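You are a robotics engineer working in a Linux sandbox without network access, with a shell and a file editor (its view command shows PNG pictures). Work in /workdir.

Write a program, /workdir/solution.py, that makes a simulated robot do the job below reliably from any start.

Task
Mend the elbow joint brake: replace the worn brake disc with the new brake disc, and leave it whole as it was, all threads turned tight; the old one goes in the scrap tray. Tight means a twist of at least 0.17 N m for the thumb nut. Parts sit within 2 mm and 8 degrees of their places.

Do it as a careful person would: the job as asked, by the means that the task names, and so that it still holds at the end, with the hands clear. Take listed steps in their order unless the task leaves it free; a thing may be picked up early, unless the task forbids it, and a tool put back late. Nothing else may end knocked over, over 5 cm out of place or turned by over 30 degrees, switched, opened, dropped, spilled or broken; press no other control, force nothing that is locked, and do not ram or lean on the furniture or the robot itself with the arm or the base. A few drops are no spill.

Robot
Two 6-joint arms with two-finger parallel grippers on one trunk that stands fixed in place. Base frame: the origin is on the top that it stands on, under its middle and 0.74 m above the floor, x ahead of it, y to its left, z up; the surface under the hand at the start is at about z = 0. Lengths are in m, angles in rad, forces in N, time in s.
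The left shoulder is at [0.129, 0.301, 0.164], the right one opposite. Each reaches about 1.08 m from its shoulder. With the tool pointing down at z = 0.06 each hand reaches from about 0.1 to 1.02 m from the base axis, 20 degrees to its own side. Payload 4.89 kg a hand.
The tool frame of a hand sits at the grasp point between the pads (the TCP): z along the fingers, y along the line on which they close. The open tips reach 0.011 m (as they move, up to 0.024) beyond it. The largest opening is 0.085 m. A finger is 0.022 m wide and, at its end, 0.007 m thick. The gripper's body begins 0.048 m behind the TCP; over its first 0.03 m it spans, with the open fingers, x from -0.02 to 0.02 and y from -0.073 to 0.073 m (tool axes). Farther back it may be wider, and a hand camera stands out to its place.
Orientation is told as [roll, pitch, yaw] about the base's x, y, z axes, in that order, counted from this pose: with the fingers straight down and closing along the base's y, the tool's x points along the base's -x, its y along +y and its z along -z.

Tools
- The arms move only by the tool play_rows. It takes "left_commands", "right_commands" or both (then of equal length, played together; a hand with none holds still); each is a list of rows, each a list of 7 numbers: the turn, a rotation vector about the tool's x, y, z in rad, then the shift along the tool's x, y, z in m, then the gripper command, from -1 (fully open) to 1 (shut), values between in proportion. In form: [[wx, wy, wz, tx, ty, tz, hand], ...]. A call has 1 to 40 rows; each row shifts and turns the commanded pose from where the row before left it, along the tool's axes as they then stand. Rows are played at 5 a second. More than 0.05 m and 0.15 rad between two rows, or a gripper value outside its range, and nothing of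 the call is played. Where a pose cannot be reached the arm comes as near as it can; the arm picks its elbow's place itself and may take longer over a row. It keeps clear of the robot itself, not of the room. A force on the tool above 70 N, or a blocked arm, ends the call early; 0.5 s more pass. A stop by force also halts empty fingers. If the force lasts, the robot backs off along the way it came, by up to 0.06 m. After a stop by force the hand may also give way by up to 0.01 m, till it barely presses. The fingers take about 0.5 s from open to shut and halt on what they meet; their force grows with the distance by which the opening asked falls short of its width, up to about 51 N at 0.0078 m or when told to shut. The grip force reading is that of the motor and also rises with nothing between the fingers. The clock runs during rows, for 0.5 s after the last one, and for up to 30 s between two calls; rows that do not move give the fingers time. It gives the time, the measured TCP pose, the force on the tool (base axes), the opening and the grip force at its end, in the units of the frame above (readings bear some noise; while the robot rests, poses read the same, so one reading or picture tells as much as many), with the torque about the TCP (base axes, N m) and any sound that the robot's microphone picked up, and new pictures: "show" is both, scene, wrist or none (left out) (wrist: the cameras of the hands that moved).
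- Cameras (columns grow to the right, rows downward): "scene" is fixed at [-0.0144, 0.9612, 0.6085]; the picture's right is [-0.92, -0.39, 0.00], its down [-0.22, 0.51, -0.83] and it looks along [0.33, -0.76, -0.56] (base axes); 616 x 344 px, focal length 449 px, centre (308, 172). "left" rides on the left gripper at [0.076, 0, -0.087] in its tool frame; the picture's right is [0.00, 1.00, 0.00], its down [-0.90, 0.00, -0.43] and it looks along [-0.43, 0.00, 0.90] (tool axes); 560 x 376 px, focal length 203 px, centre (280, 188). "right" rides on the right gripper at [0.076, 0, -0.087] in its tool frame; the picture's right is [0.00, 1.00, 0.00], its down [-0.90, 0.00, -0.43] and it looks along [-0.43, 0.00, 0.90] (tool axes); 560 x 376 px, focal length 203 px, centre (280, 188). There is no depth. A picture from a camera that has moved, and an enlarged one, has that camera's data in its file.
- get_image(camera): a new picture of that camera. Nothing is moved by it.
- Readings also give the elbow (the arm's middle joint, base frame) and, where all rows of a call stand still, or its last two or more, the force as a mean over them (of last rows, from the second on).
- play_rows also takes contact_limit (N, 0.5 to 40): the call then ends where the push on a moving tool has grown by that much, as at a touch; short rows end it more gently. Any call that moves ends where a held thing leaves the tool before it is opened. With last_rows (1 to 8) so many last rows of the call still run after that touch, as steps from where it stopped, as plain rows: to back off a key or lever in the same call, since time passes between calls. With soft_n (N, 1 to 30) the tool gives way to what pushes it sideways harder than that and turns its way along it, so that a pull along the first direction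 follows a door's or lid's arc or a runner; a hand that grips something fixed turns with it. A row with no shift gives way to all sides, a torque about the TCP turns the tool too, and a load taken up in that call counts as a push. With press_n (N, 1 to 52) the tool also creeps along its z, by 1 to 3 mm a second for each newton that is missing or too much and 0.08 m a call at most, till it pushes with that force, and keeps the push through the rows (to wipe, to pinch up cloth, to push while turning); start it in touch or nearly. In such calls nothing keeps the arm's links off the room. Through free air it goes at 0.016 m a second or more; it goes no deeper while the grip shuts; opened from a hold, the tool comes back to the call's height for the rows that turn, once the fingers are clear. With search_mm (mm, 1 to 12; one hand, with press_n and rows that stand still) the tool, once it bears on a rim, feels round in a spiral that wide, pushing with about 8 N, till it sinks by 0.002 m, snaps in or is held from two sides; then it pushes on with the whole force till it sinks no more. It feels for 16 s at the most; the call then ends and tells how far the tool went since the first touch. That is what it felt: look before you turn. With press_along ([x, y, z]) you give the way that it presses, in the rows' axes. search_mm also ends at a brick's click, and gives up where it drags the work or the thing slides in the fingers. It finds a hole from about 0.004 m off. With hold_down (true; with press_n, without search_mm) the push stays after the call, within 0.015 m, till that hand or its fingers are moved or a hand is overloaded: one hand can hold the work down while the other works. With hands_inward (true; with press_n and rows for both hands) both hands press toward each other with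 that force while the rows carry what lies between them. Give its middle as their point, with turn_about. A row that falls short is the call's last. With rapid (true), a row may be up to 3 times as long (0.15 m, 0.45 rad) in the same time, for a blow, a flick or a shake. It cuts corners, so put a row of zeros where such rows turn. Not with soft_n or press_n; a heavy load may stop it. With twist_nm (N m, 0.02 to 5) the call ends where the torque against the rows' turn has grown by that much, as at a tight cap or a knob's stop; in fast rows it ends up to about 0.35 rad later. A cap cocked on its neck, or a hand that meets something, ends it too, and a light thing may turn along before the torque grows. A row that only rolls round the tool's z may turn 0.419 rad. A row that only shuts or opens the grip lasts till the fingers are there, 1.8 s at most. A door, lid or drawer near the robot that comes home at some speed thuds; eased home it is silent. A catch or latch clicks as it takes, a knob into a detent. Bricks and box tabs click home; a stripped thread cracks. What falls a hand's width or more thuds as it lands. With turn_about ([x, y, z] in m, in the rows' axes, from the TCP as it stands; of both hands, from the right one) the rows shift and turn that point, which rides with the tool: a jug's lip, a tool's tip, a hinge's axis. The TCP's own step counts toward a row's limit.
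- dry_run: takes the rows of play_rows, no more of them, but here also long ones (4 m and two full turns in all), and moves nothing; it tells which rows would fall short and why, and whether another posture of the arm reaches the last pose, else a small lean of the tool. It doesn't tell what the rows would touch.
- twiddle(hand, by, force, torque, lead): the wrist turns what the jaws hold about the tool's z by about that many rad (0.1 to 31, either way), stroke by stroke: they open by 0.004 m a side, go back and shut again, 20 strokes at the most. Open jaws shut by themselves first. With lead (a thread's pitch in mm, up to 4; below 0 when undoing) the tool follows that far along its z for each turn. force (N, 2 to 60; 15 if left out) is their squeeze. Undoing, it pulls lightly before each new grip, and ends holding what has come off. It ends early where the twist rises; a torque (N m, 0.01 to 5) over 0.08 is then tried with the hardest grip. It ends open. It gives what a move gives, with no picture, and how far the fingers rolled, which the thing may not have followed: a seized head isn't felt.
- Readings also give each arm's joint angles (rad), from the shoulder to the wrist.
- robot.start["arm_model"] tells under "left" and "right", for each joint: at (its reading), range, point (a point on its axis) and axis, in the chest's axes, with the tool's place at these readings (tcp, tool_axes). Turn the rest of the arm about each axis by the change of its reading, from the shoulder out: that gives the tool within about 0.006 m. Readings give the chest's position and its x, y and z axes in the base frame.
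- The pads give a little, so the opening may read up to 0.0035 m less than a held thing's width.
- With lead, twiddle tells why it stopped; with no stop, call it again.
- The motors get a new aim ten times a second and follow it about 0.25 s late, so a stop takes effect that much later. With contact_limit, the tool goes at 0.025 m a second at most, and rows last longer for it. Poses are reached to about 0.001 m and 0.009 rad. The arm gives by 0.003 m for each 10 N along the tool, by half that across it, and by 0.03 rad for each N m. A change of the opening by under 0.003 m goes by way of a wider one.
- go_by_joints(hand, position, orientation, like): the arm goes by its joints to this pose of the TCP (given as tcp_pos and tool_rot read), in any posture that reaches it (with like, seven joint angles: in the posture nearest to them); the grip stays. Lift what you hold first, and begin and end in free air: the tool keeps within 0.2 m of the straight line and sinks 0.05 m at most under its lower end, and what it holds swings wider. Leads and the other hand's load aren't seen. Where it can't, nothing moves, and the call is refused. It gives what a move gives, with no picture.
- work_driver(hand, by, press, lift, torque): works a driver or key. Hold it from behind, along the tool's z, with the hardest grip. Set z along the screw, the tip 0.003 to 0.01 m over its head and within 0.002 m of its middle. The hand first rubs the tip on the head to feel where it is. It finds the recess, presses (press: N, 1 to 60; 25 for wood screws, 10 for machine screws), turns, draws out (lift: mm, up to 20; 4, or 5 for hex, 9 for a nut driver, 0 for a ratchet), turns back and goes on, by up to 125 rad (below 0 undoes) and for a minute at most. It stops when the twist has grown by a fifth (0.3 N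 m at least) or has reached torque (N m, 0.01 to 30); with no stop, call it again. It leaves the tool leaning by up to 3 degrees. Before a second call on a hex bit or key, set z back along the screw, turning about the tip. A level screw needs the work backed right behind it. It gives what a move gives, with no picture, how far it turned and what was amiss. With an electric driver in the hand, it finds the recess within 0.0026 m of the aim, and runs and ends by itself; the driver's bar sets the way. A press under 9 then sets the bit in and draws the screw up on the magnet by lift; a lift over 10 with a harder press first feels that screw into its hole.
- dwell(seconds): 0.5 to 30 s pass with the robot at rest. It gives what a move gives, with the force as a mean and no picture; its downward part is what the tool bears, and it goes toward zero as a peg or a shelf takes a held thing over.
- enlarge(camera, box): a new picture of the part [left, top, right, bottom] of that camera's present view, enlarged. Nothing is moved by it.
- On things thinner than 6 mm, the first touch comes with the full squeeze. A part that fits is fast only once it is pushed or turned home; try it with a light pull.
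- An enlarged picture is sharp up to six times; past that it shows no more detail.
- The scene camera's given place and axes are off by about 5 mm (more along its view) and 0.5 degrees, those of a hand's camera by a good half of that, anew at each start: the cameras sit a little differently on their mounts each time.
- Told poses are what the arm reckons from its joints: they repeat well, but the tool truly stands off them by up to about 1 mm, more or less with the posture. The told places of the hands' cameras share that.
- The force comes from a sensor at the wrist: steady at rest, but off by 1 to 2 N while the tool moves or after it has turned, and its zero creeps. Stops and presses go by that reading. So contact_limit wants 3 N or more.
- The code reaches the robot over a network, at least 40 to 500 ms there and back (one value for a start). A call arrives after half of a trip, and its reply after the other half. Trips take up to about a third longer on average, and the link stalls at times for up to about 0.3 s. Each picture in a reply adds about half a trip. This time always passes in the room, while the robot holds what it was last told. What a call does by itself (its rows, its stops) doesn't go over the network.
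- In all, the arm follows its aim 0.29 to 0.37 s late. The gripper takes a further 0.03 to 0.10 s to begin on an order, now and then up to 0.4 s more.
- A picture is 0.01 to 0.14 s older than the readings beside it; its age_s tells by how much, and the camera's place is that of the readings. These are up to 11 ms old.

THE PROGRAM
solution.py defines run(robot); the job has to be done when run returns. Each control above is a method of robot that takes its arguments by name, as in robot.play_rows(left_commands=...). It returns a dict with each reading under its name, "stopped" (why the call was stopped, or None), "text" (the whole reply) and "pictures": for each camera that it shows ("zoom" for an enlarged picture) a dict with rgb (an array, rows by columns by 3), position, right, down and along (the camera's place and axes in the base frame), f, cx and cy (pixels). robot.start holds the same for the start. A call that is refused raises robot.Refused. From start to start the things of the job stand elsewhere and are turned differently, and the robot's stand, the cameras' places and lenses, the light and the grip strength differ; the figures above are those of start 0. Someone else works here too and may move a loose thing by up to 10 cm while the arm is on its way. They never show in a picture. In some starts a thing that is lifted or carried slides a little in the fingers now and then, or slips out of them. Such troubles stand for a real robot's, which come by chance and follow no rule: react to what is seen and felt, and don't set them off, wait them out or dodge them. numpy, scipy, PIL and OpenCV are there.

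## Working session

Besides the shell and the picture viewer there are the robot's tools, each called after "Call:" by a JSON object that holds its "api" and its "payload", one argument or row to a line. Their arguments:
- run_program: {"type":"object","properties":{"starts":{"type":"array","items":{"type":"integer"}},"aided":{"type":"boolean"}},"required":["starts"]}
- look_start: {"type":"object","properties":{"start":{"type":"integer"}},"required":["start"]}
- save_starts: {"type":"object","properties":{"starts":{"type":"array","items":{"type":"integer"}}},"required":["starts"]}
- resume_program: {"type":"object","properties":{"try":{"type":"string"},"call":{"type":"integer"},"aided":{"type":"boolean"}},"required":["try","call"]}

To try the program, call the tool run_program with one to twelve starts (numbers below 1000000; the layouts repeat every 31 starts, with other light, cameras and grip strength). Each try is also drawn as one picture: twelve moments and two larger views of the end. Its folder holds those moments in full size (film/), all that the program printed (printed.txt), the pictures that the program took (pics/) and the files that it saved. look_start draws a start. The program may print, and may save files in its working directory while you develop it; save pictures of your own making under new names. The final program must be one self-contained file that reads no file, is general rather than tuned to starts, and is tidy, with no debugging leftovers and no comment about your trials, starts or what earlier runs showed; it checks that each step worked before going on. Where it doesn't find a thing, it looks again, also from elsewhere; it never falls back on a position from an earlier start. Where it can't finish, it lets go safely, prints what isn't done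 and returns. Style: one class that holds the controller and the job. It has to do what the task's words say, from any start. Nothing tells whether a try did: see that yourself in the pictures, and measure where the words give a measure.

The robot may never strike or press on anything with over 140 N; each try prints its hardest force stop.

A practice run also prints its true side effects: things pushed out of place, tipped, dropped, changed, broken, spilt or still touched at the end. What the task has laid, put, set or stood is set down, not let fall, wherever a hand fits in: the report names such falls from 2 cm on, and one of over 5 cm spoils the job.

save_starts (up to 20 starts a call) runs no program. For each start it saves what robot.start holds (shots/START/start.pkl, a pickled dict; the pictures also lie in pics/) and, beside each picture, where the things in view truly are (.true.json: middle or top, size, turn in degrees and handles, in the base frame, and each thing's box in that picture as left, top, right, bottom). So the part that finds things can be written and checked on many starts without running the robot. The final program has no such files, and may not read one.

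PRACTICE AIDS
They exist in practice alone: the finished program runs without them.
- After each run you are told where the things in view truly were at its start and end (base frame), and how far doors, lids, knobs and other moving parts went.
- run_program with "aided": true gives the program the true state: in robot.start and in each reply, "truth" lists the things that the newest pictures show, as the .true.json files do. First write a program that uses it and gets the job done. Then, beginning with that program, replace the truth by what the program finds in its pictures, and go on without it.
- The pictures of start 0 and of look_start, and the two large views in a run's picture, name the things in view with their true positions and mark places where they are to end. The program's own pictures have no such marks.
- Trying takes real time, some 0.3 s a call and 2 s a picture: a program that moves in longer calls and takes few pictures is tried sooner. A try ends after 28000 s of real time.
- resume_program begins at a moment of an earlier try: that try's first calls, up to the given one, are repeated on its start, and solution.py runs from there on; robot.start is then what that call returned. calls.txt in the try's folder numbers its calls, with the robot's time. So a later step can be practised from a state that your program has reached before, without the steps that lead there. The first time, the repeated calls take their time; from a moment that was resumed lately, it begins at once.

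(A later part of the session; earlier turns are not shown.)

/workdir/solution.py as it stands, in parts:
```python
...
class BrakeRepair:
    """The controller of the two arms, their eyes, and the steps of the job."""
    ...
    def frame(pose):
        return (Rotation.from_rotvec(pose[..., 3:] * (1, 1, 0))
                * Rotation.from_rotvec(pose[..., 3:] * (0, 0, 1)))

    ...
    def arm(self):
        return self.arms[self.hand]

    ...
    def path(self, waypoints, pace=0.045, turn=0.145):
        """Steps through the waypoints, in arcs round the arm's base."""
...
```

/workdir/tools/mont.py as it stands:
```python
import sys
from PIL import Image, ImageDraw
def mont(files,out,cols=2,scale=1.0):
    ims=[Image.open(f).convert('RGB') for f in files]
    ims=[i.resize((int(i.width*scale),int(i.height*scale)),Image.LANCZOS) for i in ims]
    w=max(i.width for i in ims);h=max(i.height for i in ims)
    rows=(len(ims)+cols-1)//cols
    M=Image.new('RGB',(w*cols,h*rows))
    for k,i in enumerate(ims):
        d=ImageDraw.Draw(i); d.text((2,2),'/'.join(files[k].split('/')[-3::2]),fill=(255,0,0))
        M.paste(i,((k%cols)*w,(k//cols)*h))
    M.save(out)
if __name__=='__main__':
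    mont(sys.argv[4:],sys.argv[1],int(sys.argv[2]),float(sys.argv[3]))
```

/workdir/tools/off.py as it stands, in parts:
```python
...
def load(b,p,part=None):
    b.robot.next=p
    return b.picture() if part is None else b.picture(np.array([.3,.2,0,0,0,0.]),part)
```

```bash
cd /workdir && cat > tools/lag.py <<'EOF'
import pickle,re,numpy as np,glob,sys
sys.path.insert(0,'.')
from solution import *
b=BrakeRepair.__new__(BrakeRepair)
for d in sorted(sum([glob.glob(a) for a in sys.argv[1:]],[])):
    P=pickle.load(open(d+'/pics.pkl','rb'))
    st=pickle.load(open(d+'/states.pkl','rb')); arm=pickle.loads(st[0])['arms']['right']
    out=[]
    for p in P:
        t=p['tool']; c=t[:3]+b.frame(t).apply(arm.camera['position'])
        e=b.frame(t).inv().apply(np.array(p['position'])-c)*1000
        a=np.cross(b.frame(t).apply(arm.camera['along']),p['along'])*1000
        out.append((p['who'],e,a))
    for who in('see_in_hand','inspect','look_from'):
        E=np.array([np.r_[e,a] for w,e,a in out if w==who])
        if len(E): print(d,who,len(E),np.round(np.abs(E).max(0),2))
    if 'start1'==d.split('_')[1]: print([ (np.round(e,2).tolist(),np.round(a,1).tolist()) for w,e,a in out if w=='see_in_hand'])
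EOF
python tools/lag.py 'runs/021_start1*' runs/021_start3 runs/021_start8; sed -n 1,12p runs/021_start1/calls.txt | cut -c1-200
```

```text
runs/021_start1 see_in_hand 12 [1.59 0.83 0.3  1.66 1.52 0.65]
runs/021_start1 inspect 12 [0.62 1.01 0.3  2.58 1.04 0.43]
[([0.0, -0.73, 0.3], [-1.6, -0.1, -0.3]), ([-0.56, -0.69, -0.23], [-1.6, 0.3, 0.2]), ([-0.36, -0.76, 0.17], [-1.1, 0.5, 0.1]), ([-0.58, -0.73, -0.05], [-1.5, -0.7, -0.3]), ([-0.4, 0.01, -0.05], [-1.4, -0.1, -0.7]), ([-1.59, -0.17, 0.15], [-1.0, -0.5, 0.5]), ([0.1, -0.63, 0.03], [-0.8, 0.6, 0.1]), ([-1.49, 0.12, -0.08], [-1.2, 0.9, 0.2]), ([0.04, -0.35, 0.15], [-0.4, 0.9, -0.1]), ([-1.31, -0.1, 0.15], [-0.3, -1.5, 0.5]), ([-0.31, -0.51, -0.0], [-1.7, 0.5, -0.3]), ([-0.47, -0.83, 0.13], [0.2, 0.8, 0.4])]
runs/021_start13 see_in_hand 10 [1.23 0.95 0.55 2.91 1.9  1.36]
runs/021_start13 inspect 12 [0.37 0.76 0.55 1.31 2.14 1.04]
runs/021_start3 see_in_hand 10 [0.66 1.59 0.5  1.36 1.95 0.94]
runs/021_start3 inspect 11 [0.64 1.23 0.49 2.11 1.71 0.78]
runs/021_start8 see_in_hand 10 [1.14 1.22 0.57 3.22 1.59 0.72]
runs/021_start8 inspect 11 [1.01 0.75 0.5  2.24 1.34 0.76]
1 1.9 s play_rows
2 7.7 s play_rows
3 8.1 s dry_run
4 11.4 s play_rows
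5 11.9 s get_image
6 12.6 s dry_run
7 15.9 s play_rows
8 16.4 s get_image
9 17.0 s dry_run
10 20.4 s play_rows
11 20.8 s get_image
12 21.5 s dry_run
```

```bash
cd /workdir && python tools/mont.py v/a.png 4 0.55 runs/021_start1/fit_0353* runs/021_start1/fit_0356* runs/021_start1/fit_0376* runs/021_start1/fit_0379* runs/021_start13/fit_026[9]* runs/021_start13/fit_027[25]* runs/021_start13/fit_0242* 2>&1 | tail -2; ls runs/021_start1/fit_03[5-8]*; sed -n '/^ 284 /,/^ 312 /p' runs/021_start13/log.txt | cut -c1-190
```

```text
    fp = builtins.open(filename, "rb")
FileNotFoundError: [Errno 2] No such file or directory: 'runs/021_start1/fit_0376*'
runs/021_start1/fit_0353_see_in_hand.jpg
runs/021_start1/fit_0356_see_in_hand.jpg
runs/021_start1/fit_0369_find_standing.jpg
runs/021_start1/fit_0373_inspect.jpg
runs/021_start1/fit_0377_see_in_hand.jpg
runs/021_start1/fit_0380_see_in_hand.jpg
 284 t561 r make_ready/lift n4 conta=30 p=377.4,112.7,38.2 r=0.303,0.173,2.089 F=-0,-0,-1 Tz=-0.01 w=22.7
 286 t565 r set_down/travel n14  p=474.3,292.4,132.6 r=-0.625,-0.729,2.436 F=-2,0,-4 Tz=0.27 w=22.7
 287 t570 r set_down/travel n25 conta=8 p=474.9,292.0,33.0 r=-0.626,-0.728,2.435 F=0,-0,-0 Tz=-0.01 w=22.7
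 288 t572 r park/set_down n7 conta=4 p=475.0,292.3,22.9 r=-0.626,-0.728,2.434 F=0,-0,1 Tz=0.01 w=22.7 stopped in row 6 
 289 t574 r release/set_fingers n1  p=475.1,292.3,22.8 r=-0.626,-0.728,2.434 F=-0,-0,0 Tz=0.02 w=38.5
 290 t575 r release/rise n3  p=475.1,292.3,57.7 r=-0.622,-0.728,2.436 F=-0,0,-0 Tz=-0.02 w=38.5
 292 t579 r find_standing/travel n15  p=484.2,283.0,170.4 r=0.005,0.001,0.871 F=-0,1,-2 Tz=-0.21 w=85.1
   FIT 294 find_standing second thumb nut [654.1, 199.4, 0.0] [0.0, 0.0, 18.6] d=[5.7, -2.8, 0.0] share 0.06 TRUE [0.483, 0.285, 0.008] y4.0 t0 [0.0, 0.015]
   FIT 295 find_standing second thumb nut [635.3, 208.6, 0.0] [0.0, 0.0, 18.6] d=[4.9, 4.4, 0.0] share 0.10 TRUE [0.483, 0.285, 0.008] y4.0 t0 [0.0, 0.015]
   FIT 296 find_standing second thumb nut [592.5, 210.6, 0.0] [0.0, 0.0, 18.6] d=[-5.8, 2.3, 0.0] share 0.04 TRUE [0.483, 0.285, 0.008] y4.0 t0 [0.0, 0.015]
 298 t584 r find_standing/travel n15  p=484.3,282.9,170.0 r=0.006,0.004,2.969 F=2,-1,4 Tz=-0.07 w=85.1
   FIT 300 find_standing second thumb nut [591.8, 186.2, 0.0] [0.0, 0.0, 18.6] d=[3.5, 1.9, 0.0] share 0.04 TRUE [0.483, 0.285, 0.008] y4.0 t0 [0.0, 0.015]
   FIT 301 find_standing second thumb nut [568.2, 194.4, 0.0] [0.0, 0.0, 18.6] d=[-4.2, 0.2, 0.0] share 0.11 TRUE [0.483, 0.285, 0.008] y4.0 t0 [0.0, 0.015]
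   FIT 302 find_standing second thumb nut [593.3, 199.2, 0.0] [0.0, 0.0, 18.6] d=[4.9, -3.0, 0.0] share 0.06 TRUE [0.483, 0.285, 0.008] y4.0 t0 [0.0, 0.015]
 304 t592 r find_standing/travel n29  p=484.1,283.2,169.9 r=0.004,-0.004,-1.234 F=-2,3,-10 Tz=-0.44 w=85.1
   FIT 306 find_standing second thumb nut [660.4, 127.3, 0.0] [0.0, 0.0, 18.6] d=[4.1, -0.9, 0.0] share 0.11 TRUE [0.483, 0.285, 0.008] y4.0 t0 [0.0, 0.015]
   FIT 307 find_standing second thumb nut [645.3, 137.5, 0.0] [0.0, 0.0, 18.6] d=[5.0, -2.8, 0.0] share 0.07 TRUE [0.483, 0.285, 0.008] y4.0 t0 [0.0, 0.015]
   FIT 308 find_standing second thumb nut [618.1, 153.0, 0.0] [0.0, 0.0, 18.6] d=[-6.2, 0.7, 0.0] share 0.11 TRUE [0.483, 0.285, 0.008] y4.0 t0 [0.0, 0.015]
 310 t597 r find_lying/travel n15  p=484.0,283.2,170.0 r=0.005,0.001,0.869 F=0,1,-2 Tz=-0.21 w=85.1
 313 t601 r find_lying/travel n15  p=484.1,283.2,169.7 r=0.007,0.003,2.970 F=1,-1,4 Tz=-0.07 w=85.1
 316 t608 r find_lying/travel n29  p=484.4,283.1,169.7 r=0.003,-0.003,-1.234 F=-2,3,-10 Tz=-0.43 w=85.1
 319 t612 r find_lying/travel n14  p=552.5,213.6,169.7 r=0.005,0.002,0.745 F=-0,1,-1 Tz=-0.22 w=85.1
 322 t616 r find_lying/travel n15  p=552.6,213.7,169.8 r=0.005,0.002,2.847 F=1,-0,4 Tz=-0.09 w=85.1
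 325 t624 r find_lying/travel n29  p=552.5,213.5,169.7 r=0.003,-0.004,-1.358 F=-3,3,-10 Tz=-0.44 w=85.1
   ANY 320 second thumb nut from [547.0, 219.0, 8.0] mid [551.5, 215.3, 15.3] tilt 83 share 0.44 8.4s TRUE [0.483, 0.285, 0.008] y4.0 t0 [0.0, 0.015]
 328 t636 r find_lying/travel n15  p=596.2,211.0,170.0 r=0.005,0.004,0.705 F=-2,0,0 Tz=-0.3 w=85.1
 331 t640 r find_lying/travel n15  p=596.4,210.9,169.6 r=0.003,0.001,2.805 F=2,-1,4 Tz=-0.09 w=85.1
 334 t647 r find_lying/travel n29  p=595.8,211.7,170.5 r=0.002,-0.002,-1.393 F=-4,4,-8 Tz=-0.37 w=85.1
   ANY 329 second thumb nut from [587.0, 227.0, 14.0] mid [583.2, 227.8, 17.9] tilt 78 share 0.32 9.1s TRUE [0.483, 0.285, 0.008] y4.0 t0 [0.0, 0.015]
 337 t661 r find_lying/travel n15  p=542.6,231.7,169.4 r=0.006,0.001,0.766 F=0,1,-2 Tz=-0.21 w=85.1
 340 t665 r find_lying/travel n15  p=542.6,232.0,169.7 r=0.004,0.003,2.866 F=1,-0,4 Tz=-0.08 w=85.1
 343 t672 r find_lying/travel n29  p=542.5,231.8,169.6 r=0.006,-0.003,-1.336 F=-3,3,-11 Tz=-0.45 w=85.1
   ANY 338 second thumb nut from [569.0, 237.0, -4.0] mid [565.4, 234.0, 1.8] tilt 83 share 0.38 8.2s TRUE [0.483, 0.285, 0.008] y4.0 t0 [0.0, 0.015]
 346 t685 r find_lying/travel n16  p=509.2,306.7,169.4 r=0.004,0.000,0.861 F=0,1,-1 Tz=-0.22 w=85.1
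 349 t689 r find_lying/travel n15  p=509.1,306.9,170.1 r=0.004,0.003,2.960 F=1,-1,4 Tz=-0.08 w=85.1
 352 t696 r find_lying/travel n29  p=509.1,306.9,170.4 r=0.003,-0.004,-1.245 F=-3,3,-10 Tz=-0.44 w=85.1
   ANY 347 second thumb nut from [569.0, 391.0, -4.0] mid [564.2, 385.9, 8.0] tilt 74 share 0.35 8.4s TRUE [0.483, 0.285, 0.008] y4.0 t0 [0.0, 0.015]
 355 t710 r find_lying/travel n20  p=299.2,19.7,319.1 r=0.007,0.002,1.562 F=0,0,2 Tz=-0.13 w=85.1
 358 t713 r find_lying/travel n11  p=379.9,179.3,299.3 r=0.000,0.002,3.135 F=2,-1,4 Tz=-0.09 w=85.1
 361 t716 r find_lying/travel n11  p=270.5,310.0,270.4 r=-0.000,-0.004,1.564 F=1,0,2 Tz=-0.15 w=85.1
 364 t720 r find_lying/travel n11  p=170.6,250.3,319.6 r=0.003,-0.004,-0.005 F=-1,2,-5 Tz=-0.31 w=85.1
 367 t723 r find_lying/travel n9  p=200.4,300.4,280.5 r=0.000,0.000,-1.204 F=-2,3,-10 Tz=-0.43 w=85.1
 370 t727 r find_lying/travel n15  p=484.7,285.2,171.3 r=0.002,-0.002,0.859 F=-0,1,-1 Tz=-0.22 w=85.1
 373 t731 r find_lying/travel n15  p=484.8,285.6,170.9 r=0.002,0.002,2.960 F=1,-0,4 Tz=-0.1 w=85.1
 376 t738 r find_lying/travel n29  p=485.4,285.7,170.4 r=0.003,-0.004,-1.241 F=-3,3,-10 Tz=-0.45 w=85.1
   ANY 371 second thumb nut from [483.0, 285.0, -1.0] mid [483.1, 285.8, 7.1] tilt 2 share 0.58 7.3s TRUE [0.483, 0.285, 0.008] y4.0 t0 [0.0, 0.015]
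STEP remove ['magnet'] call 377
 379 t751 r grasp/travel n20  p=323.5,226.2,134.7 r=0.000,0.000,1.568 F=1,0,1 Tz=-0.15 w=78.4
 380 t752 r grasp/travel n4 conta=8 p=323.4,225.8,120.5 r=0.000,0.000,1.566 F=-1,-0,0 Tz=0.01 w=78.4
 381 t754 r go_down/settle n1  p=323.4,226.0,115.7 r=-0.002,0.000,1.566 F=-1,-0,1 Tz=0.02 w=78.4
 382 t756 r grasp/go_down n8 conta=6 p=323.5,226.1,85.2 r=-0.002,0.000,1.566 F=0,-0,-0 Tz=0.0 w=78.4
 383 t758 r close_on/set_fingers n1  p=323.6,226.0,85.2 r=0.004,0.002,1.566 F=0,-1,1 Tz=-0.02 w=57.7
 384 t761 r remove/lift n12 conta=30 p=323.7,226.0,132.0 r=0.004,0.002,1.568 F=0,-0,-4 Tz=-0.02 w=57.7
 386 t764 r set_down/travel n7  p=443.7,125.0,131.9 r=0.005,-0.002,0.750 F=-1,1,-7 Tz=-0.09 w=57.7
 387 t769 r set_down/travel n24 conta=8 p=443.8,125.5,38.3 r=0.006,-0.002,0.752 F=0,-0,-3 Tz=0.02 w=57.7
 388 t771 r park/set_down n7 conta=4 p=444.0,125.8,26.9 r=0.006,-0.004,0.752 F=-0,0,-3 Tz=0.0 w=57.7 stopped in row 6 
 389 t772 r release/set_fingers n1  p=443.9,125.8,26.9 r=0.006,-0.004,0.752 F=-0,0,-0 Tz=0.01 w=78.0
 390 t774 r release/rise n3  p=443.7,125.7,61.8 r=0.006,-0.004,0.752 F=-0,0,-1 Tz=-0.01 w=78.0
STEP scrap [] call 390
 392 t776 r find_standing/travel n10  p=317.8,395.5,170.0 r=-0.005,-0.005,1.103 F=0,-0,1 Tz=0.04 w=85.1
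   FIT 394 find_standing scrap tray [356.5, 523.3, 0.0] [0.0, 0.0, -87.5] d=[-2.8, -5.0, 0.0] share 0.67 TRUE [0.357, 0.524, 0.011] y-88.0 t0 [0.0, 0.022]
   unreachable [0.357, 0.523, 0.038, 0.0, 0.0, 1.131]
   unreachable [0.357, 0.523, 0.038, 0.0, 0.0, -0.44]
   unreachable [0.357, 0.523, 0.038, 0.0, 0.0, 2.702]
   unreachable [0.355, 0.52, 0.041, 0.09, -0.043, 1.131]
   unreachable [0.355, 0.52, 0.041, 0.09, -0.043, -0.44]
   unreachable [0.355, 0.52, 0.041, 0.09, -0.043, 2.702]
   unreachable [0.354, 0.517, 0.043, 0.181, -0.085, 1.131]
   unreachable [0.354, 0.517, 0.043, 0.181, -0.085, -0.44]
   unreachable [0.354, 0.517, 0.043, 0.181, -0.085, 2.702]
 404 t782 r withdraw/travel n13  p=393.5,-75.3,349.0 r=0.007,0.002,0.522 F=-0,0,-1 Tz=-0.02 w=85.1
 405 t788 l grasp/use n23  p=326.8,501.6,378.1 r=-0.000,0.004,0.796 F=-1,4,2 Tz=-0.02 w=85.1
 407 t793 l grasp/travel n17  p=321.8,224.6,130.3 r=0.009,0.005,-1.574 F=3,-3,-8 Tz=0.06 w=46.5
 408 t794 l grasp/travel n4 conta=8 p=321.9,224.7,115.4 r=0.002,0.004,-1.569 F=-0,0,1 Tz=0.01 w=46.5
 409 t795 l go_down/settle n1  p=322.0,224.7,110.6 r=0.002,0.002,-1.569 F=-1,-0,1 Tz=0.0 w=46.5
 410 t796 l go_down/settle n1  p=323.0,225.1,112.3 r=0.002,0.002,-1.569 F=-1,-0,0 Tz=0.01 w=46.5
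 411 t797 l go_down/settle n1  p=322.9,225.0,113.4 r=0.002,0.002,-1.569 F=-1,0,0 Tz=0.0 w=46.5
 412 t800 l grasp/go_down n8 conta=6 p=323.1,224.7,83.3 r=0.002,0.004,-1.569 F=0,0,0 Tz=0.01 w=46.5
 413 t801 l close_on/set_fingers n1  p=323.0,224.7,83.3 r=0.002,0.004,-1.569 F=-0,0,1 Tz=0.02 w=28.0
 414 t805 l scrap/lift n14 conta=30 p=323.0,225.1,138.0 r=0.002,0.004,-1.569 F=0,0,-1 Tz=-0.04 w=28.0
 416 t808 l set_down/travel n17  p=378.6,433.5,138.5 r=-0.004,-0.004,0.065 F=-2,4,7 Tz=-0.12 w=0.0 heard: thud stopped in row 14 the held thing left the tool
MISHAP call 416 the worn disc slipped out of the fingers
 417 t810 l _run_code/set_fingers n1  p=377.9,433.0,138.7 r=-0.003,-0.004,0.063 F=-2,4,7 Tz=-0.09 w=11.9
 418 t812 l withdraw/travel n7  p=377.8,432.6,399.3 r=0.002,0.001,0.470 F=-3,6,8 Tz=-0.13 w=11.9
 419 t818 l use/withdraw n26  p=-313.7,672.4,399.7 r=-0.005,0.001,2.848 F=-5,10,15 Tz=-0.17 w=11.9
 421 t822 r find_lying/travel n13  p=356.3,382.4,171.8 r=0.002,0.003,1.063 F=0,-0,1 Tz=0.03 w=85.1
 424 t826 r find_lying/travel n15  p=356.3,382.3,171.5 r=0.003,-0.002,-3.124 F=1,-1,6 Tz=0.14 w=85.1
 427 t833 r find_lying/travel n29  p=356.2,382.3,171.5 r=0.002,0.001,-1.042 F=-2,2,-8 Tz=-0.17 w=85.1
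 430 t837 r find_lying/travel n15  p=374.0,360.7,171.8 r=0.000,0.004,1.028 F=0,-0,1 Tz=0.04 w=85.1
 433 t842 r find_lying/travel n15  p=373.9,360.7,171.6 r=0.002,0.002,3.128 F=2,-1,6 Tz=0.15 w=85.1
 436 t849 r find_lying/travel n29  p=374.0,360.4,171.4 r=0.003,0.001,-1.077 F=-2,2,-8 Tz=-0.17 w=85.1
   ANY 431 worn disc from [376.0, 359.0, -1.0] mid [376.2, 359.0, 7.6] tilt 1 share 0.54 2.8s TRUE [0.376, 0.358, 0.008] y-28.0 t0 [0.0, 0.016]
 439 t856 r find_standing/travel n16  p=314.2,396.6,171.9 r=0.002,0.004,1.110 F=0,-0,1 Tz=0.06 w=85.1
   FIT 441 find_standing scrap tray [356.2, 524.7, 0.0] [0.0, 0.0, -87.4] d=[-2.3, -4.6, 0.0] share 0.48 TRUE [0.357, 0.524, 0.011] y-88.0 t0 [0.0, 0.022]
 443 t861 r find_standing/travel n15  p=314.2,396.7,171.8 r=0.003,0.002,-3.075 F=2,-1,5 Tz=0.15 w=85.1
   FIT 445 find_standing scrap tray [357.1, 525.3, 0.0] [0.0, 0.0, -87.3] d=[0.5, -4.0, 0.0] share 0.72 TRUE [0.357, 0.524, 0.011] y-88.0 t0 [0.0, 0.022]
   unreachable [0.357, 0.525, 0.038, 0.0, 0.0, 1.132]
   unreachable [0.357, 0.525, 0.038, 0.0, 0.0, -0.439]
   unreachable [0.357, 0.525, 0.038, 0.0, 0.0, 2.702]
   unreachable [0.356, 0.522, 0.041, 0.091, -0.043, 1.132]
   unreachable [0.356, 0.522, 0.041, 0.091, -0.043, -0.439]
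   unreachable [0.356, 0.522, 0.041, 0.091, -0.043, 2.702]
   unreachable [0.354, 0.519, 0.043, 0.181, -0.085, 1.132]
   unreachable [0.354, 0.519, 0.043, 0.181, -0.085, -0.439]
   unreachable [0.354, 0.519, 0.043, 0.181, -0.085, 2.702]
 456 t867 r find_standing/travel n16  p=374.3,360.0,171.4 r=0.006,0.004,1.023 F=-0,0,1 Tz=0.02 w=85.1
   FIT 458 find_standing worn disc [376.0, 358.6, 0.0] [0.0, 0.0, -28.2] d=[-0.2, -0.3, 0.0] share 0.74 TRUE [0.376, 0.358, 0.008] y-28.0 t0 [0.0, 0.016]
 459 t871 r withdraw/travel n12  p=391.9,-75.3,349.3 r=0.008,0.004,0.520 F=0,1,-1 Tz=-0.02 w=85.1
 460 t876 l grasp/use n23  p=326.7,502.4,379.4 r=-0.001,0.004,0.794 F=-3,6,10 Tz=-0.11 w=11.9
 462 t880 l grasp/travel n13  p=375.0,357.8,133.9 r=0.001,-0.002,-1.021 F=-0,2,2 Tz=-0.05 w=45.8
 463 t884 l grasp/travel n17 conta=8 p=375.5,357.7,69.2 r=0.001,-0.002,-1.021 F=-0,0,-0 Tz=0.01 w=45.8
 464 t885 l go_down/settle n1  p=375.8,357.9,64.3 r=0.000,-0.004,-1.021 F=0,0,-0 Tz=0.01 w=45.8
 465 t887 l grasp/go_down n8 conta=6 p=375.7,357.8,34.0 r=0.001,-0.002,-1.021 F=0,-1,0 Tz=0.01 w=45.8
 466 t889 l close_on/set_fingers n1  p=375.8,357.8,34.0 r=0.002,-0.003,-1.021 F=-0,-0,-0 Tz=0.02 w=28.0
 467 t891 l scrap/lift n4 conta=30 p=375.4,357.7,45.9 r=0.002,-0.003,-1.021 F=0,0,-0 Tz=-0.04 w=28.0
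 469 t895 l set_down/travel n17  p=357.2,524.4,139.3 r=-0.000,-0.003,0.772 F=-2,5,8 Tz=-0.09 w=28.0
 470 t901 l set_down/travel n23 conta=8 p=357.3,524.5,49.6 r=-0.000,-0.003,0.769 F=-1,-0,-1 Tz=0.02 w=28.0
 471 t902 l scrap/set_down n7 conta=4 p=357.0,524.3,38.1 r=0.001,-0.001,0.769 F=0,0,1 Tz=-0.01 w=28.0 stopped in row 6 
 472 t904 l release/set_fingers n1  p=357.0,524.3,38.0 r=0.001,-0.001,0.769 F=0,0,1 Tz=0.01 w=46.5
 473 t905 l release/rise n3  p=356.8,524.2,73.5 r=0.001,-0.001,0.769 F=0,0,0 Tz=0.0 w=46.9
 474 t908 l withdraw/travel n8  p=357.7,525.0,399.6 r=-0.001,-0.004,0.778 F=0,0,-0 Tz=-0.01 w=46.9
 475 t913 l use/withdraw n23  p=-313.6,668.8,400.2 r=-0.003,-0.003,2.855 F=-2,3,6 Tz=-0.06 w=46.5
 477 t917 r find_standing/travel n13  p=311.5,396.8,172.0 r=0.001,0.003,1.113 F=0,-1,1 Tz=0.04 w=85.1
   FIT 479 find_standing worn disc [502.0, 457.7, 4.0] [0.0, 0.0, 57.7] d=[5.3, 1.8, 0.0] share 0.20 TRUE [0.357, 0.524, 0.012] y74.0 t0 [0.004, 0.02]
   FIT 480 find_standing worn disc [254.3, 650.1, 4.0] [0.0, 0.0, 76.7] d=[-4.4, 4.1, 0.0] share 0.25 TRUE [0.357, 0.524, 0.012] y74.0 t0 [0.004, 0.02]
   FIT 481 find_standing worn disc [357.5, 524.9, 4.0] [0.0, 0.0, 73.9] d=[-1.2, -1.1, 0.0] share 0.57 TRUE [0.357, 0.524, 0.012] y74.0 t0 [0.004, 0.02]
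 483 t919 r find_standing/travel n1  p=312.0,396.6,172.2 r=0.004,0.004,1.112 F=0,-1,1 Tz=0.03 w=85.1
   FIT 485 find_standing scrap tray [356.5, 524.8, 0.0] [0.0, 0.0, -87.4] d=[-2.6, -4.5, 0.0] share 0.47 TRUE [0.357, 0.524, 0.011] y-88.0 t0 [0.0, 0.022]
 487 t924 r find_standing/travel n15  p=311.9,396.8,172.8 r=0.002,0.001,-3.068 F=2,-1,5 Tz=0.14 w=85.1
   FIT 489 find_standing scrap tray [357.2, 524.9, 0.0] [0.0, 0.0, -87.3] d=[2.2, -2.4, 0.0] share 0.70 TRUE [0.357, 0.524, 0.011] y-88.0 t0 [0.0, 0.022]
STEP measure_shaft [] call 489
 490 t929 r measure_shaft/travel n16  p=320.2,226.5,135.1 r=0.009,-0.002,0.993 F=1,-0,1 Tz=0.02 w=85.1
 491 t930 r measure_shaft/travel n3 conta=8 p=320.0,226.7,126.0 r=0.008,-0.001,0.995 F=0,-0,0 Tz=0.0 w=85.1
   FIT 492 inspect shaft [323.5, 225.6, 0.0] [0.0, 0.0, 90.0] d=[0.1, 0.2, 0.0] share 0.83 
STEP mount ['new disc'] call 492
 494 t932 r find_standing/travel n6  p=270.0,408.3,172.0 r=0.000,0.000,1.162 F=0,-0,1 Tz=0.04 w=85.1
   FIT 496 find_standing new disc [272.2, 408.6, 0.0] [0.0, 0.0, 5.4] d=[-0.7, -0.7, 0.0] share 0.67 TRUE [0.272, 0.408, 0.008] y5.0 t0 [0.0, 0.016]
 498 t935 r grasp/travel n1  p=268.1,410.1,136.6 r=0.004,0.001,1.143 F=0,-0,1 Tz=0.03 w=45.8
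 499 t939 r grasp/travel n17 conta=8 p=267.7,410.5,71.8 r=0.004,0.001,1.143 F=0,0,-0 Tz=0.0 w=45.8
   FIT 500 inspect new disc [271.8, 408.4, 0.0] [0.0, 0.0, 5.5] d=[-0.4, -0.2, 0.0] share 0.79 TRUE [0.272, 0.408, 0.008] y5.0 t0 [0.0, 0.016]
 501 t941 r go_down/settle n1  p=267.8,410.4,66.8 r=0.004,0.001,1.143 F=-0,0,-0 Tz=-0.01 w=45.8
 502 t942 r go_down/settle n1  p=270.2,408.7,64.5 r=0.002,0.001,1.143 F=-0,0,-0 Tz=-0.01 w=45.8
 503 t943 r go_down/settle n1  p=270.9,408.9,64.5 r=0.004,0.001,1.143 F=0,0,-0 Tz=-0.01 w=45.8
< truncated lines 152-284 >
...0,1 Tz=0.03 w=85.1
   FIT 631 find_standing second thumb nut [590.5, 213.5, 0.0] [0.0, 0.0, -0.1] d=[-4.4, -0.2, 0.0] share 0.06 TRUE [0.483, 0.285, 0.008] y4.0 t0 [0.0, 0.015]
   FIT 632 find_standing second thumb nut [568.8, 220.4, 0.0] [0.0, 0.0, -0.1] d=[-4.2, -1.2, 0.0] share 0.11 TRUE [0.483, 0.285, 0.008] y4.0 t0 [0.0, 0.015]
   FIT 633 find_standing second thumb nut [568.8, 241.3, 0.0] [0.0, 0.0, -0.1] d=[-4.2, 1.7, 0.0] share 0.11 TRUE [0.483, 0.285, 0.008] y4.0 t0 [0.0, 0.015]
 635 t1152 r find_standing/travel n29  p=483.5,285.5,169.2 r=-0.001,-0.003,-1.232 F=-4,4,-13 Tz=-0.33 w=85.1
   FIT 637 find_standing second thumb nut [614.7, 201.7, 0.0] [0.0, 0.0, -0.1] d=[3.8, 2.1, 0.0] share 0.08 TRUE [0.483, 0.285, 0.008] y4.0 t0 [0.0, 0.015]
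   FIT 638 find_standing second thumb nut [597.0, 203.0, 0.0] [0.0, 0.0, -0.1] d=[2.0, -6.6, 0.0] share 0.03 TRUE [0.483, 0.285, 0.008] y4.0 t0 [0.0, 0.015]
   FIT 639 find_standing second thumb nut [574.7, 215.1, 0.0] [0.0, 0.0, -0.1] d=[-2.2, -4.5, 0.0] share 0.06 TRUE [0.483, 0.285, 0.008] y4.0 t0 [0.0, 0.015]
 641 t1157 r find_lying/travel n15  p=483.3,285.4,169.2 r=0.005,0.001,0.869 F=-2,2,-4 Tz=-0.1 w=85.1
 644 t1161 r find_lying/travel n15  p=483.5,285.6,169.3 r=0.002,0.003,2.964 F=-0,0,0 Tz=0.01 w=85.1
 647 t1168 r find_lying/travel n29  p=483.2,285.1,169.0 r=-0.002,-0.003,-1.239 F=-4,4,-13 Tz=-0.32 w=85.1
 650 t1172 r find_lying/travel n14  p=591.3,223.5,169.0 r=-0.001,0.002,0.717 F=-2,2,-5 Tz=-0.11 w=85.1
 653 t1176 r find_lying/travel n15  p=591.2,223.3,168.8 r=-0.003,-0.001,2.815 F=-0,0,1 Tz=0.03 w=85.1
 656 t1183 r find_lying/travel n29  p=591.3,223.4,168.6 r=-0.000,0.002,-1.384 F=-4,4,-14 Tz=-0.32 w=85.1
   ANY 651 second thumb nut from [579.0, 230.0, 8.0] mid [583.3, 226.6, 9.2] tilt 74 share 0.18 9.7s TRUE [0.483, 0.285, 0.008] y4.0 t0 [0.0, 0.015]
 659 t1197 r find_lying/travel n15  p=571.3,224.6,169.0 r=0.001,-0.001,0.734 F=-1,2,-5 Tz=-0.11 w=85.1
 662 t1202 r find_lying/travel n15  p=571.4,225.1,169.0 r=-0.001,0.003,2.831 F=0,0,1 Tz=0.03 w=85.1
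 665 t1208 r find_lying/travel n29  p=571.6,225.1,169.3 r=0.000,-0.002,-1.370 F=-4,4,-14 Tz=-0.34 w=85.1
   ANY 660 second thumb nut from [577.0, 230.0, -4.0] mid [571.9, 227.2, 14.7] tilt 105 share 0.26 9.0s TRUE [0.483, 0.285, 0.008] y4.0 t0 [0.0, 0.015]
 668 t1222 r find_lying/travel n15  p=573.2,242.8,168.6 r=0.002,0.002,0.751 F=-2,2,-5 Tz=-0.12 w=85.1
 671 t1226 r find_lying/travel n15  p=573.1,243.0,168.7 r=0.001,0.003,2.845 F=0,0,1 Tz=0.02 w=85.1
 674 t1233 r find_lying/travel n29  p=573.1,243.1,168.7 r=-0.003,-0.001,-1.356 F=-4,4,-14 Tz=-0.32 w=85.1
   ANY 669 second thumb nut from [575.0, 228.0, -4.0] mid [569.5, 225.1, 13.0] tilt 83 share 0.37 7.4s TRUE [0.483, 0.285, 0.008] y4.0 t0 [0.0, 0.015]
 677 t1245 r find_lying/travel n16  p=515.3,304.2,168.8 r=0.000,0.000,0.848 F=-1,2,-5 Tz=-0.11 w=85.1
 680 t1249 r find_lying/travel n15  p=515.1,304.2,168.4 r=-0.002,0.002,2.945 F=0,0,1 Tz=0.03 w=85.1
 683 t1256 r find_lying/travel n29  p=515.2,304.5,168.4 r=0.002,0.001,-1.257 F=-4,4,-13 Tz=-0.32 w=85.1
   ANY 678 second thumb nut from [571.0, 388.0, 5.0] mid [565.6, 383.0, 3.1] tilt 76 share 0.39 7.7s TRUE [0.483, 0.285, 0.008] y4.0 t0 [0.0, 0.015]
 686 t1269 r find_lying/travel n20  p=298.2,21.9,318.7 r=-0.000,-0.002,1.562 F=-1,1,-2 Tz=-0.06 w=85.1
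 689 t1273 r find_lying/travel n11  p=379.8,181.2,299.2 r=0.004,-0.001,3.134 F=0,0,1 Tz=0.01 w=85.1
 692 t1276 r find_lying/travel n11  p=271.0,312.2,269.6 r=-0.000,-0.004,1.560 F=-0,1,-2 Tz=-0.05 w=85.1
 695 t1280 r find_lying/travel n11  p=170.5,252.7,318.5 r=0.006,-0.002,-0.010 F=-2,2,-8 Tz=-0.23 w=85.1
 698 t1283 r find_lying/travel n9  p=200.9,302.5,279.7 r=0.001,0.003,-1.208 F=-4,4,-13 Tz=-0.32 w=85.1
 701 t1287 r find_lying/travel n15  p=486.2,288.1,169.7 r=-0.001,0.003,0.859 F=-2,2,-4 Tz=-0.1 w=85.1
 704 t1291 r find_lying/travel n15  p=486.1,287.9,169.9 r=-0.003,-0.004,2.960 F=0,0,1 Tz=0.02 w=85.1
 707 t1298 r find_lying/travel n29  p=486.1,287.7,169.9 r=0.003,0.003,-1.241 F=-4,4,-13 Tz=-0.34 w=85.1
   ANY 702 second thumb nut from [483.0, 288.0, -4.0] mid [483.3, 286.1, 6.8] tilt 1 share 0.59 7.0s TRUE [0.483, 0.285, 0.008] y4.0 t0 [0.0, 0.015]
 710 t1310 r grasp/travel n16  p=484.5,286.5,133.3 r=-0.002,0.004,1.039 F=-1,2,-4 Tz=-0.08 w=38.1
 711 t1314 r grasp/travel n19 conta=8 p=484.8,286.6,61.3 r=-0.003,0.002,1.037 F=-0,0,0 Tz=-0.01 w=38.1
   FIT 712 inspect second thumb nut [483.0, 286.1, 0.0] [0.0, 0.0, 0.0] d=[-0.4, 0.1, 0.0] share 0.76 TRUE [0.483, 0.285, 0.008] y4.0 t0 [0.0, 0.015]
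 713 t1316 r go_down/settle n1  p=483.7,286.2,56.1 r=-0.003,0.002,1.037 F=0,0,0 Tz=-0.01 w=38.1
 714 t1318 r grasp/go_down n8 conta=6 p=484.1,287.2,26.2 r=-0.003,0.002,1.037 F=-1,-0,-0 Tz=0.03 w=38.1
 715 t1319 r close_on/set_fingers n1  p=484.2,287.2,26.1 r=-0.003,0.002,1.037 F=-0,-0,0 Tz=0.02 w=23.1
   FIT 716 see_in_hand second thumb nut [483.6, 286.8, -0.4] [0.3, -0.2, 0.0] d=[0.2, 0.9, -0.4] share 0.76 TRUE [0.483, 0.285, 0.008] y4.0 t2 [0.0, 0.016]
   INHAND second thumb nut was [-1.47, 0.0, -26.11] [-0.0, -0.2, -59.4] seen [-0.58, 0.3, -26.47] [-0.0, -0.6, -59.4]
 717 t1321 r put_on/lift n4 conta=30 p=483.9,286.7,37.6 r=-0.003,0.002,1.037 F=0,-0,-1 Tz=-0.01 w=23.1
 718 t1326 r put_on/travel n23  p=322.3,190.9,130.5 r=-0.002,-0.001,-2.536 F=1,-1,3 Tz=0.09 w=23.1
   FIT 719 see_in_hand second thumb nut [323.5, 192.0, 103.1] [-0.4, 0.4, 155.3] d=[0.0, 0.3, -1.3] share 0.74 TRUE [0.324, 0.192, 0.112] y160.0 t2 [0.104, 0.12]
   INHAND second thumb nut was [-1.47, 0.0, -26.11] [-0.0, -0.2, -59.4] seen [-1.66, -0.27, -27.44] [0.0, -0.6, -59.4]
 720 t1328 r put_on/settle n1  p=322.1,191.4,128.7 r=-0.003,-0.002,-2.536 F=1,-1,3 Tz=0.08 w=23.1
 721 t1329 r put_on/settle n1  p=321.7,189.2,128.7 r=0.009,-0.007,-2.527 F=2,-1,4 Tz=0.1 w=23.1
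 722 t1330 r put_on/settle n1  p=321.9,188.3,129.7 r=0.005,0.001,-2.518 F=1,-1,4 Tz=0.09 w=23.1
 723 t1332 r fasten/put_on n7 conta=4 p=321.5,187.8,113.8 r=0.004,0.000,-2.518 F=0,0,1 Tz=0.0 w=22.7 stopped in row 7 
 724 t1340 r fasten/start_thread n38 press=4 p=323.1,187.0,112.7 r=0.005,-0.003,-1.555 F=-8,-0,1 Tz=-0.32 w=22.7
 725 t1342 r on_thread/rise n3  p=323.1,187.0,112.7 r=0.005,-0.005,-1.556 F=-5,2,-6 Tz=-0.35 w=22.7
 726 t1343 r on_thread/rise n1  p=323.2,187.0,112.6 r=0.003,-0.002,-1.559 F=-6,-0,1 Tz=-0.34 w=22.7
 727 t1345 r ease_grip/set_fingers n1  p=323.1,187.0,112.6 r=0.003,-0.002,-1.559 F=-4,4,-15 Tz=-0.37 w=31.5
 728 t1348 r regrip/twist n14  p=323.3,186.9,105.9 r=0.003,0.005,-2.426 F=0,0,0 Tz=-0.01 w=31.5
 729 t1349 r regrip/settle n1  p=323.8,189.2,106.7 r=0.002,0.004,-2.426 F=0,0,-0 Tz=-0.02 w=31.5
 730 t1350 r regrip/settle n1  p=323.8,189.1,111.6 r=0.002,0.004,-2.426 F=0,-0,-0 Tz=-0.01 w=31.5
 731 t1351 r regrip/settle n1  p=323.6,190.0,113.5 r=-0.006,0.002,-2.418 F=0,0,-0 Tz=-0.02 w=31.5
 732 t1353 r close_on/set_fingers n1  p=323.8,189.8,113.8 r=-0.007,0.000,-2.418 F=1,-1,-0 Tz=-0.01 w=22.7
 733 t1356 r turn_on/twist n15  p=323.3,190.0,112.9 r=-0.000,0.002,-1.939 F=-4,3,-13 Tz=-0.37 w=22.7
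 734 t1358 r ease_grip/set_fingers n1  p=323.3,189.8,111.8 r=-0.002,0.002,-1.934 F=-4,4,-16 Tz=-0.39 w=31.1
   TWIST 0.02 TRUE [0.323, 0.189, 0.094] y-117.0 t0 [0.087, 0.102]
 735 t1362 r regrip/twist n15  p=323.5,189.8,111.8 r=-0.006,-0.000,-2.421 F=0,-0,0 Tz=0.01 w=31.1
 736 t1362 r regrip/settle n1  p=323.4,189.8,111.9 r=-0.005,-0.002,-2.423 F=0,0,-0 Tz=-0.01 w=31.1
 737 t1364 r regrip/settle n1  p=323.4,190.1,112.8 r=0.002,0.001,-2.422 F=0,0,0 Tz=-0.01 w=31.1
 738 t1365 r close_on/set_fingers n1  p=323.6,189.9,113.0 r=0.002,0.001,-2.422 F=1,-1,0 Tz=0.0 w=22.7
 739 t1368 r turn_on/twist n15  p=323.3,190.2,112.0 r=0.004,-0.001,-1.936 F=-4,4,-13 Tz=-0.38 w=22.7
 740 t1370 r ease_grip/set_fingers n1  p=323.5,190.1,110.9 r=0.004,-0.001,-1.937 F=-4,4,-16 Tz=-0.39 w=31.8
   TWIST 0.01 TRUE [0.323, 0.189, 0.093] y-89.0 t0 [0.086, 0.101]
 741 t1374 r regrip/twist n15  p=323.4,190.1,111.8 r=-0.002,0.002,-2.419 F=0,-0,-0 Tz=-0.01 w=31.8
 742 t1375 r regrip/settle n1  p=323.4,190.1,111.8 r=-0.002,0.002,-2.421 F=0,0,-0 Tz=-0.01 w=31.8
 743 t1376 r close_on/set_fingers n1  p=323.7,189.8,111.9 r=-0.003,0.001,-2.421 F=2,-1,0 Tz=-0.01 w=22.7
 744 t1380 r turn_on/twist n15  p=323.3,189.8,110.8 r=0.004,0.003,-1.935 F=-4,7,-14 Tz=-0.36 w=22.7
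 745 t1381 r ease_grip/set_fingers n1  p=323.4,190.0,109.8 r=-0.004,-0.001,-1.939 F=-4,3,-16 Tz=-0.39 w=31.5
   TWIST 0.03 TRUE [0.323, 0.189, 0.092] y-61.0 t0 [0.085, 0.1]
 746 t1385 r regrip/twist n15  p=323.4,190.0,109.4 r=-0.004,-0.000,-2.419 F=0,0,-0 Tz=0.0 w=31.5
 747 t1386 r regrip/settle n1  p=323.5,190.0,109.4 r=-0.004,-0.000,-2.421 F=0,0,-0 Tz=0.0 w=31.5
 748 t1387 r regrip/settle n1  p=323.7,189.1,111.0 r=-0.004,-0.000,-2.421 F=0,0,-1 Tz=-0.02 w=31.5
 749 t1388 r close_on/set_fingers n1  p=323.6,189.5,111.1 r=0.001,0.001,-2.421 F=0,0,-0 Tz=0.0 w=22.7
 750 t1392 r turn_on/twist n15  p=323.3,189.7,110.1 r=0.005,-0.002,-1.938 F=-4,4,-14 Tz=-0.36 w=22.7
 751 t1393 r ease_grip/set_fingers n1  p=323.2,189.7,109.8 r=0.005,-0.002,-1.939 F=-4,4,-16 Tz=-0.39 w=31.5
   TWIST 0.03 TRUE [0.323, 0.189, 0.091] y-33.0 t0 [0.084, 0.099]
 752 t1397 r regrip/twist n15  p=323.3,189.5,109.3 r=-0.001,0.002,-2.419 F=0,-0,-0 Tz=-0.02 w=31.5
 753 t1398 r regrip/settle n1  p=323.3,189.5,109.4 r=-0.001,0.002,-2.421 F=0,0,-0 Tz=0.0 w=31.5
 754 t1399 r regrip/settle n1  p=323.2,189.7,110.4 r=-0.001,0.002,-2.421 F=0,0,0 Tz=-0.01 w=31.5
 755 t1400 r close_on/set_fingers n1  p=323.5,189.5,110.5 r=-0.003,0.000,-2.421 F=2,-1,0 Tz=-0.02 w=22.7
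 756 t1404 r turn_on/twist n15  p=323.3,189.5,109.6 r=0.002,-0.003,-1.937 F=-4,3,-13 Tz=-0.35 w=22.7
 757 t1405 r ease_grip/set_fingers n1  p=323.3,189.6,108.5 r=0.002,-0.003,-1.939 F=-4,4,-16 Tz=-0.39 w=31.5
   TWIST 0.04 TRUE [0.323, 0.189, 0.09] y-6.0 t0 [0.083, 0.098]
 758 t1409 r regrip/twist n15  p=323.1,189.5,108.5 r=0.006,0.002,-2.421 F=0,0,-0 Tz=-0.02 w=31.5
 759 t1410 r regrip/settle n1  p=323.1,189.5,108.6 r=0.005,0.002,-2.424 F=0,0,-0 Tz=-0.02 w=31.5
 760 t1411 r close_on/set_fingers n1  p=323.4,189.2,108.7 r=0.004,0.001,-2.424 F=0,-0,0 Tz=0.0 w=22.7
 761 t1415 r turn_on/twist n15  p=323.1,189.1,106.5 r=0.002,-0.001,-1.925 F=-4,4,-16 Tz=-0.07 w=22.7
 762 t1416 r ease_grip/set_fingers n1  p=322.9,189.0,107.8 r=0.002,-0.001,-1.936 F=-5,4,-16 Tz=-0.39 w=31.5
   TWIST 0.32 TRUE [0.323, 0.189, 0.09] y129.0 t0 [0.082, 0.097]
 763 t1419 r regrip/twist n9  p=322.9,189.0,107.5 r=0.001,0.004,1.363 F=-0,1,-3 Tz=-0.06 w=31.5
 764 t1420 r regrip/settle n1  p=322.8,188.9,108.2 r=0.000,0.002,1.361 F=-0,1,-3 Tz=-0.07 w=31.5
 765 t1421 r regrip/settle n1  p=323.8,189.3,109.3 r=0.000,0.002,1.361 F=-1,1,-3 Tz=-0.07 w=31.5
 766 t1422 r close_on/set_fingers n1  p=323.4,189.5,109.5 r=0.001,0.006,1.363 F=-5,0,-1 Tz=-0.06 w=22.7
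 767 t1423 r turn_on/twist n2  p=323.8,189.4,109.5 r=0.002,-0.003,0.576 F=-1,1,-6 Tz=0.15 w=22.7
 768 t1425 r ease_grip/set_fingers n1  p=323.8,189.4,109.4 r=0.002,-0.003,0.565 F=-1,2,-6 Tz=-0.17 w=31.1
   TWIST 0.32 TRUE [0.323, 0.189, 0.09] y129.0 t0 [0.082, 0.097]
 769 t1426 r regrip/twist n2  p=323.8,189.4,109.3 r=0.003,-0.001,1.363 F=-0,1,-3 Tz=-0.07 w=31.5
 770 t1427 r regrip/settle n1  p=323.8,189.4,109.3 r=0.003,-0.001,1.361 F=-0,1,-3 Tz=-0.07 w=31.5
 771 t1428 r close_on/set_fingers n1  p=323.4,189.5,109.4 r=0.003,0.001,1.363 F=-2,1,-2 Tz=-0.07 w=22.7
 772 t1429 r turn_on/twist n2  p=323.6,189.3,109.3 r=0.002,-0.003,0.571 F=-1,1,-6 Tz=0.14 w=22.7
 773 t1430 r ease_grip/set_fingers n1  p=323.6,189.3,109.2 r=0.002,-0.003,0.564 F=-1,2,-6 Tz=-0.15 w=31.5
   TWIST 0.29 TRUE [0.323, 0.189, 0.09] y128.0 t0 [0.082, 0.097]
 774 t1432 r regrip/twist n2  p=323.5,189.3,109.0 r=0.003,0.001,1.363 F=-0,1,-3 Tz=-0.07 w=31.5
 775 t1433 r regrip/settle n1  p=323.5,189.3,109.0 r=0.003,-0.001,1.362 F=-0,1,-3 Tz=-0.07 w=31.5
 776 t1434 r close_on/set_fingers n1  p=323.3,189.4,109.1 r=0.003,0.001,1.363 F=-2,2,-2 Tz=-0.06 w=22.7
 777 t1435 r turn_on/twist n2  p=323.9,189.3,109.0 r=0.002,-0.003,0.571 F=-1,1,-6 Tz=0.17 w=22.7
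 778 t1436 r ease_grip/set_fingers n1  p=323.8,189.3,108.9 r=0.001,-0.002,0.564 F=-2,2,-6 Tz=-0.15 w=31.5
   TWIST 0.32 TRUE [0.323, 0.189, 0.09] y128.0 t0 [0.082, 0.097]
 779 t1438 r fasten/set_fingers n1  p=323.8,189.3,108.8 r=0.001,-0.002,0.564 F=-2,2,-6 Tz=-0.16 w=38.5
 780 t1439 r fasten/rise n3  p=323.6,189.3,144.1 r=0.002,-0.003,0.564 F=-1,2,-6 Tz=-0.15 w=38.5
   FIT 781 inspect second thumb nut [323.5, 189.7, 82.3] [0.0, 0.0, 90.0] d=[0.1, 0.3, 0.0] share 0.62 TRUE [0.323, 0.189, 0.09] y128.0 t0 [0.082, 0.097]
STEP mount ['cover'] call 781
 783 t1441 r find_standing/travel n5  p=162.5,205.2,169.3 r=0.003,-0.003,1.199 F=-0,1,-4 Tz=-0.09 w=85.1
   FIT 785 find_standing cover [163.3, 205.4, 0.0] [0.0, 0.0, 8.4] d=[2.4, 1.7, 0.0] share 0.79 TRUE [0.163, 0.205, 0.039] y-82.0 t0 [0.0, 0.078]
 787 t1444 r grasp/travel n1  p=163.0,205.3,133.0 r=0.002,-0.001,1.197 F=-1,1,-3 Tz=-0.07 w=60.5
 788 t1445 r grasp/travel n4 conta=8 p=163.0,205.3,121.5 r=0.002,-0.001,1.199 F=0,0,-0 Tz=0.0 w=60.5
   FIT 789 inspect cover [163.3, 205.5, 0.0] [0.0, 0.0, 8.4] d=[0.0, 0.1, 0.0] share 0.78 TRUE [0.163, 0.205, 0.039] y-82.0 t0 [0.0, 0.078]
 790 t1446 r go_down/settle n1  p=162.9,205.3,116.2 r=0.002,-0.001,1.199 F=0,-0,0 Tz=0.0 w=60.5
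 791 t1449 r grasp/go_down n8 conta=6 p=163.6,205.0,85.6 r=0.002,-0.001,1.197 F=-0,0,-0 Tz=0.01 w=60.5
 792 t1450 r close_on/set_fingers n1  p=163.6,205.1,85.8 r=0.002,-0.001,1.197 F=-0,0,0 Tz=0.0 w=35.3
   FIT 793 see_in_hand cover [163.8, 205.7, -0.3] [0.0, -0.0, 8.4] d=[0.1, 0.3, -0.3] share 0.63 TRUE [0.163, 0.205, 0.039] y-82.0 t0 [0.0, 0.078]
   INHAND cover was [0.1, 0.0, -85.8] [-0.0, 0.1, -60.2] seen [0.44, -0.01, -86.08] [-0.0, 0.1, -60.2]
 794 t1452 r put_on/lift n4 conta=30 p=163.4,205.1,98.0 r=0.003,-0.001,1.199 F=-0,0,-1 Tz=-0.02 w=35.3
 795 t1455 r put_on/travel n11  p=323.2,225.0,190.8 r=0.002,-0.004,1.053 F=-0,0,-2 Tz=-0.02 w=35.3
   FIT 796 see_in_hand cover [323.8, 225.3, 104.7] [-0.0, -0.1, 0.2] d=[0.2, 0.0, -0.3] share 0.71 TRUE [0.324, 0.225, 0.144] y-90.0 t0 [0.105, 0.183]
   INHAND cover was [0.1, 0.0, -85.8] [-0.0, 0.1, -60.2] seen [0.21, -0.16, -86.1] [-0.0, 0.2, -60.2]
 797 t1456 r put_on/settle n1  p=323.5,225.1,187.9 r=0.002,-0.004,1.053 F=0,0,-1 Tz=0.0 w=35.3
 798 t1460 r mount/put_on n16 conta=10 p=323.2,225.3,129.9 r=0.003,-0.002,1.053 F=-2,-3,7 Tz=0.0 w=35.3 heard: snap
 799 t1462 r _run_code/mount n2 conta=25 p=323.2,225.3,129.9 r=0.003,-0.002,1.053 F=-3,-4,17 Tz=-0.02 w=35.3
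 800 t1464 r release/set_fingers n1  p=323.2,225.3,129.9 r=0.003,-0.002,1.053 F=-0,-0,0 Tz=0.01 w=59.8
 801 t1465 r release/rise n3  p=323.0,225.3,157.1 r=0.004,-0.002,1.053 F=0,-0,-0 Tz=-0.02 w=59.8
   FIT 802 inspect cover [323.2, 225.5, 44.0] [0.0, 0.0, 90.0] d=[-0.1, 0.1, 0.0] share 0.79 TRUE [0.323, 0.225, 0.083] y-90.0 t0 [0.044, 0.122]
STEP let_go [] call 802
 803 t1468 r withdraw/travel n9  p=394.5,-76.1,349.1 r=0.005,-0.001,0.520 F=-1,0,-2 Tz=-0.07 w=59.8
```

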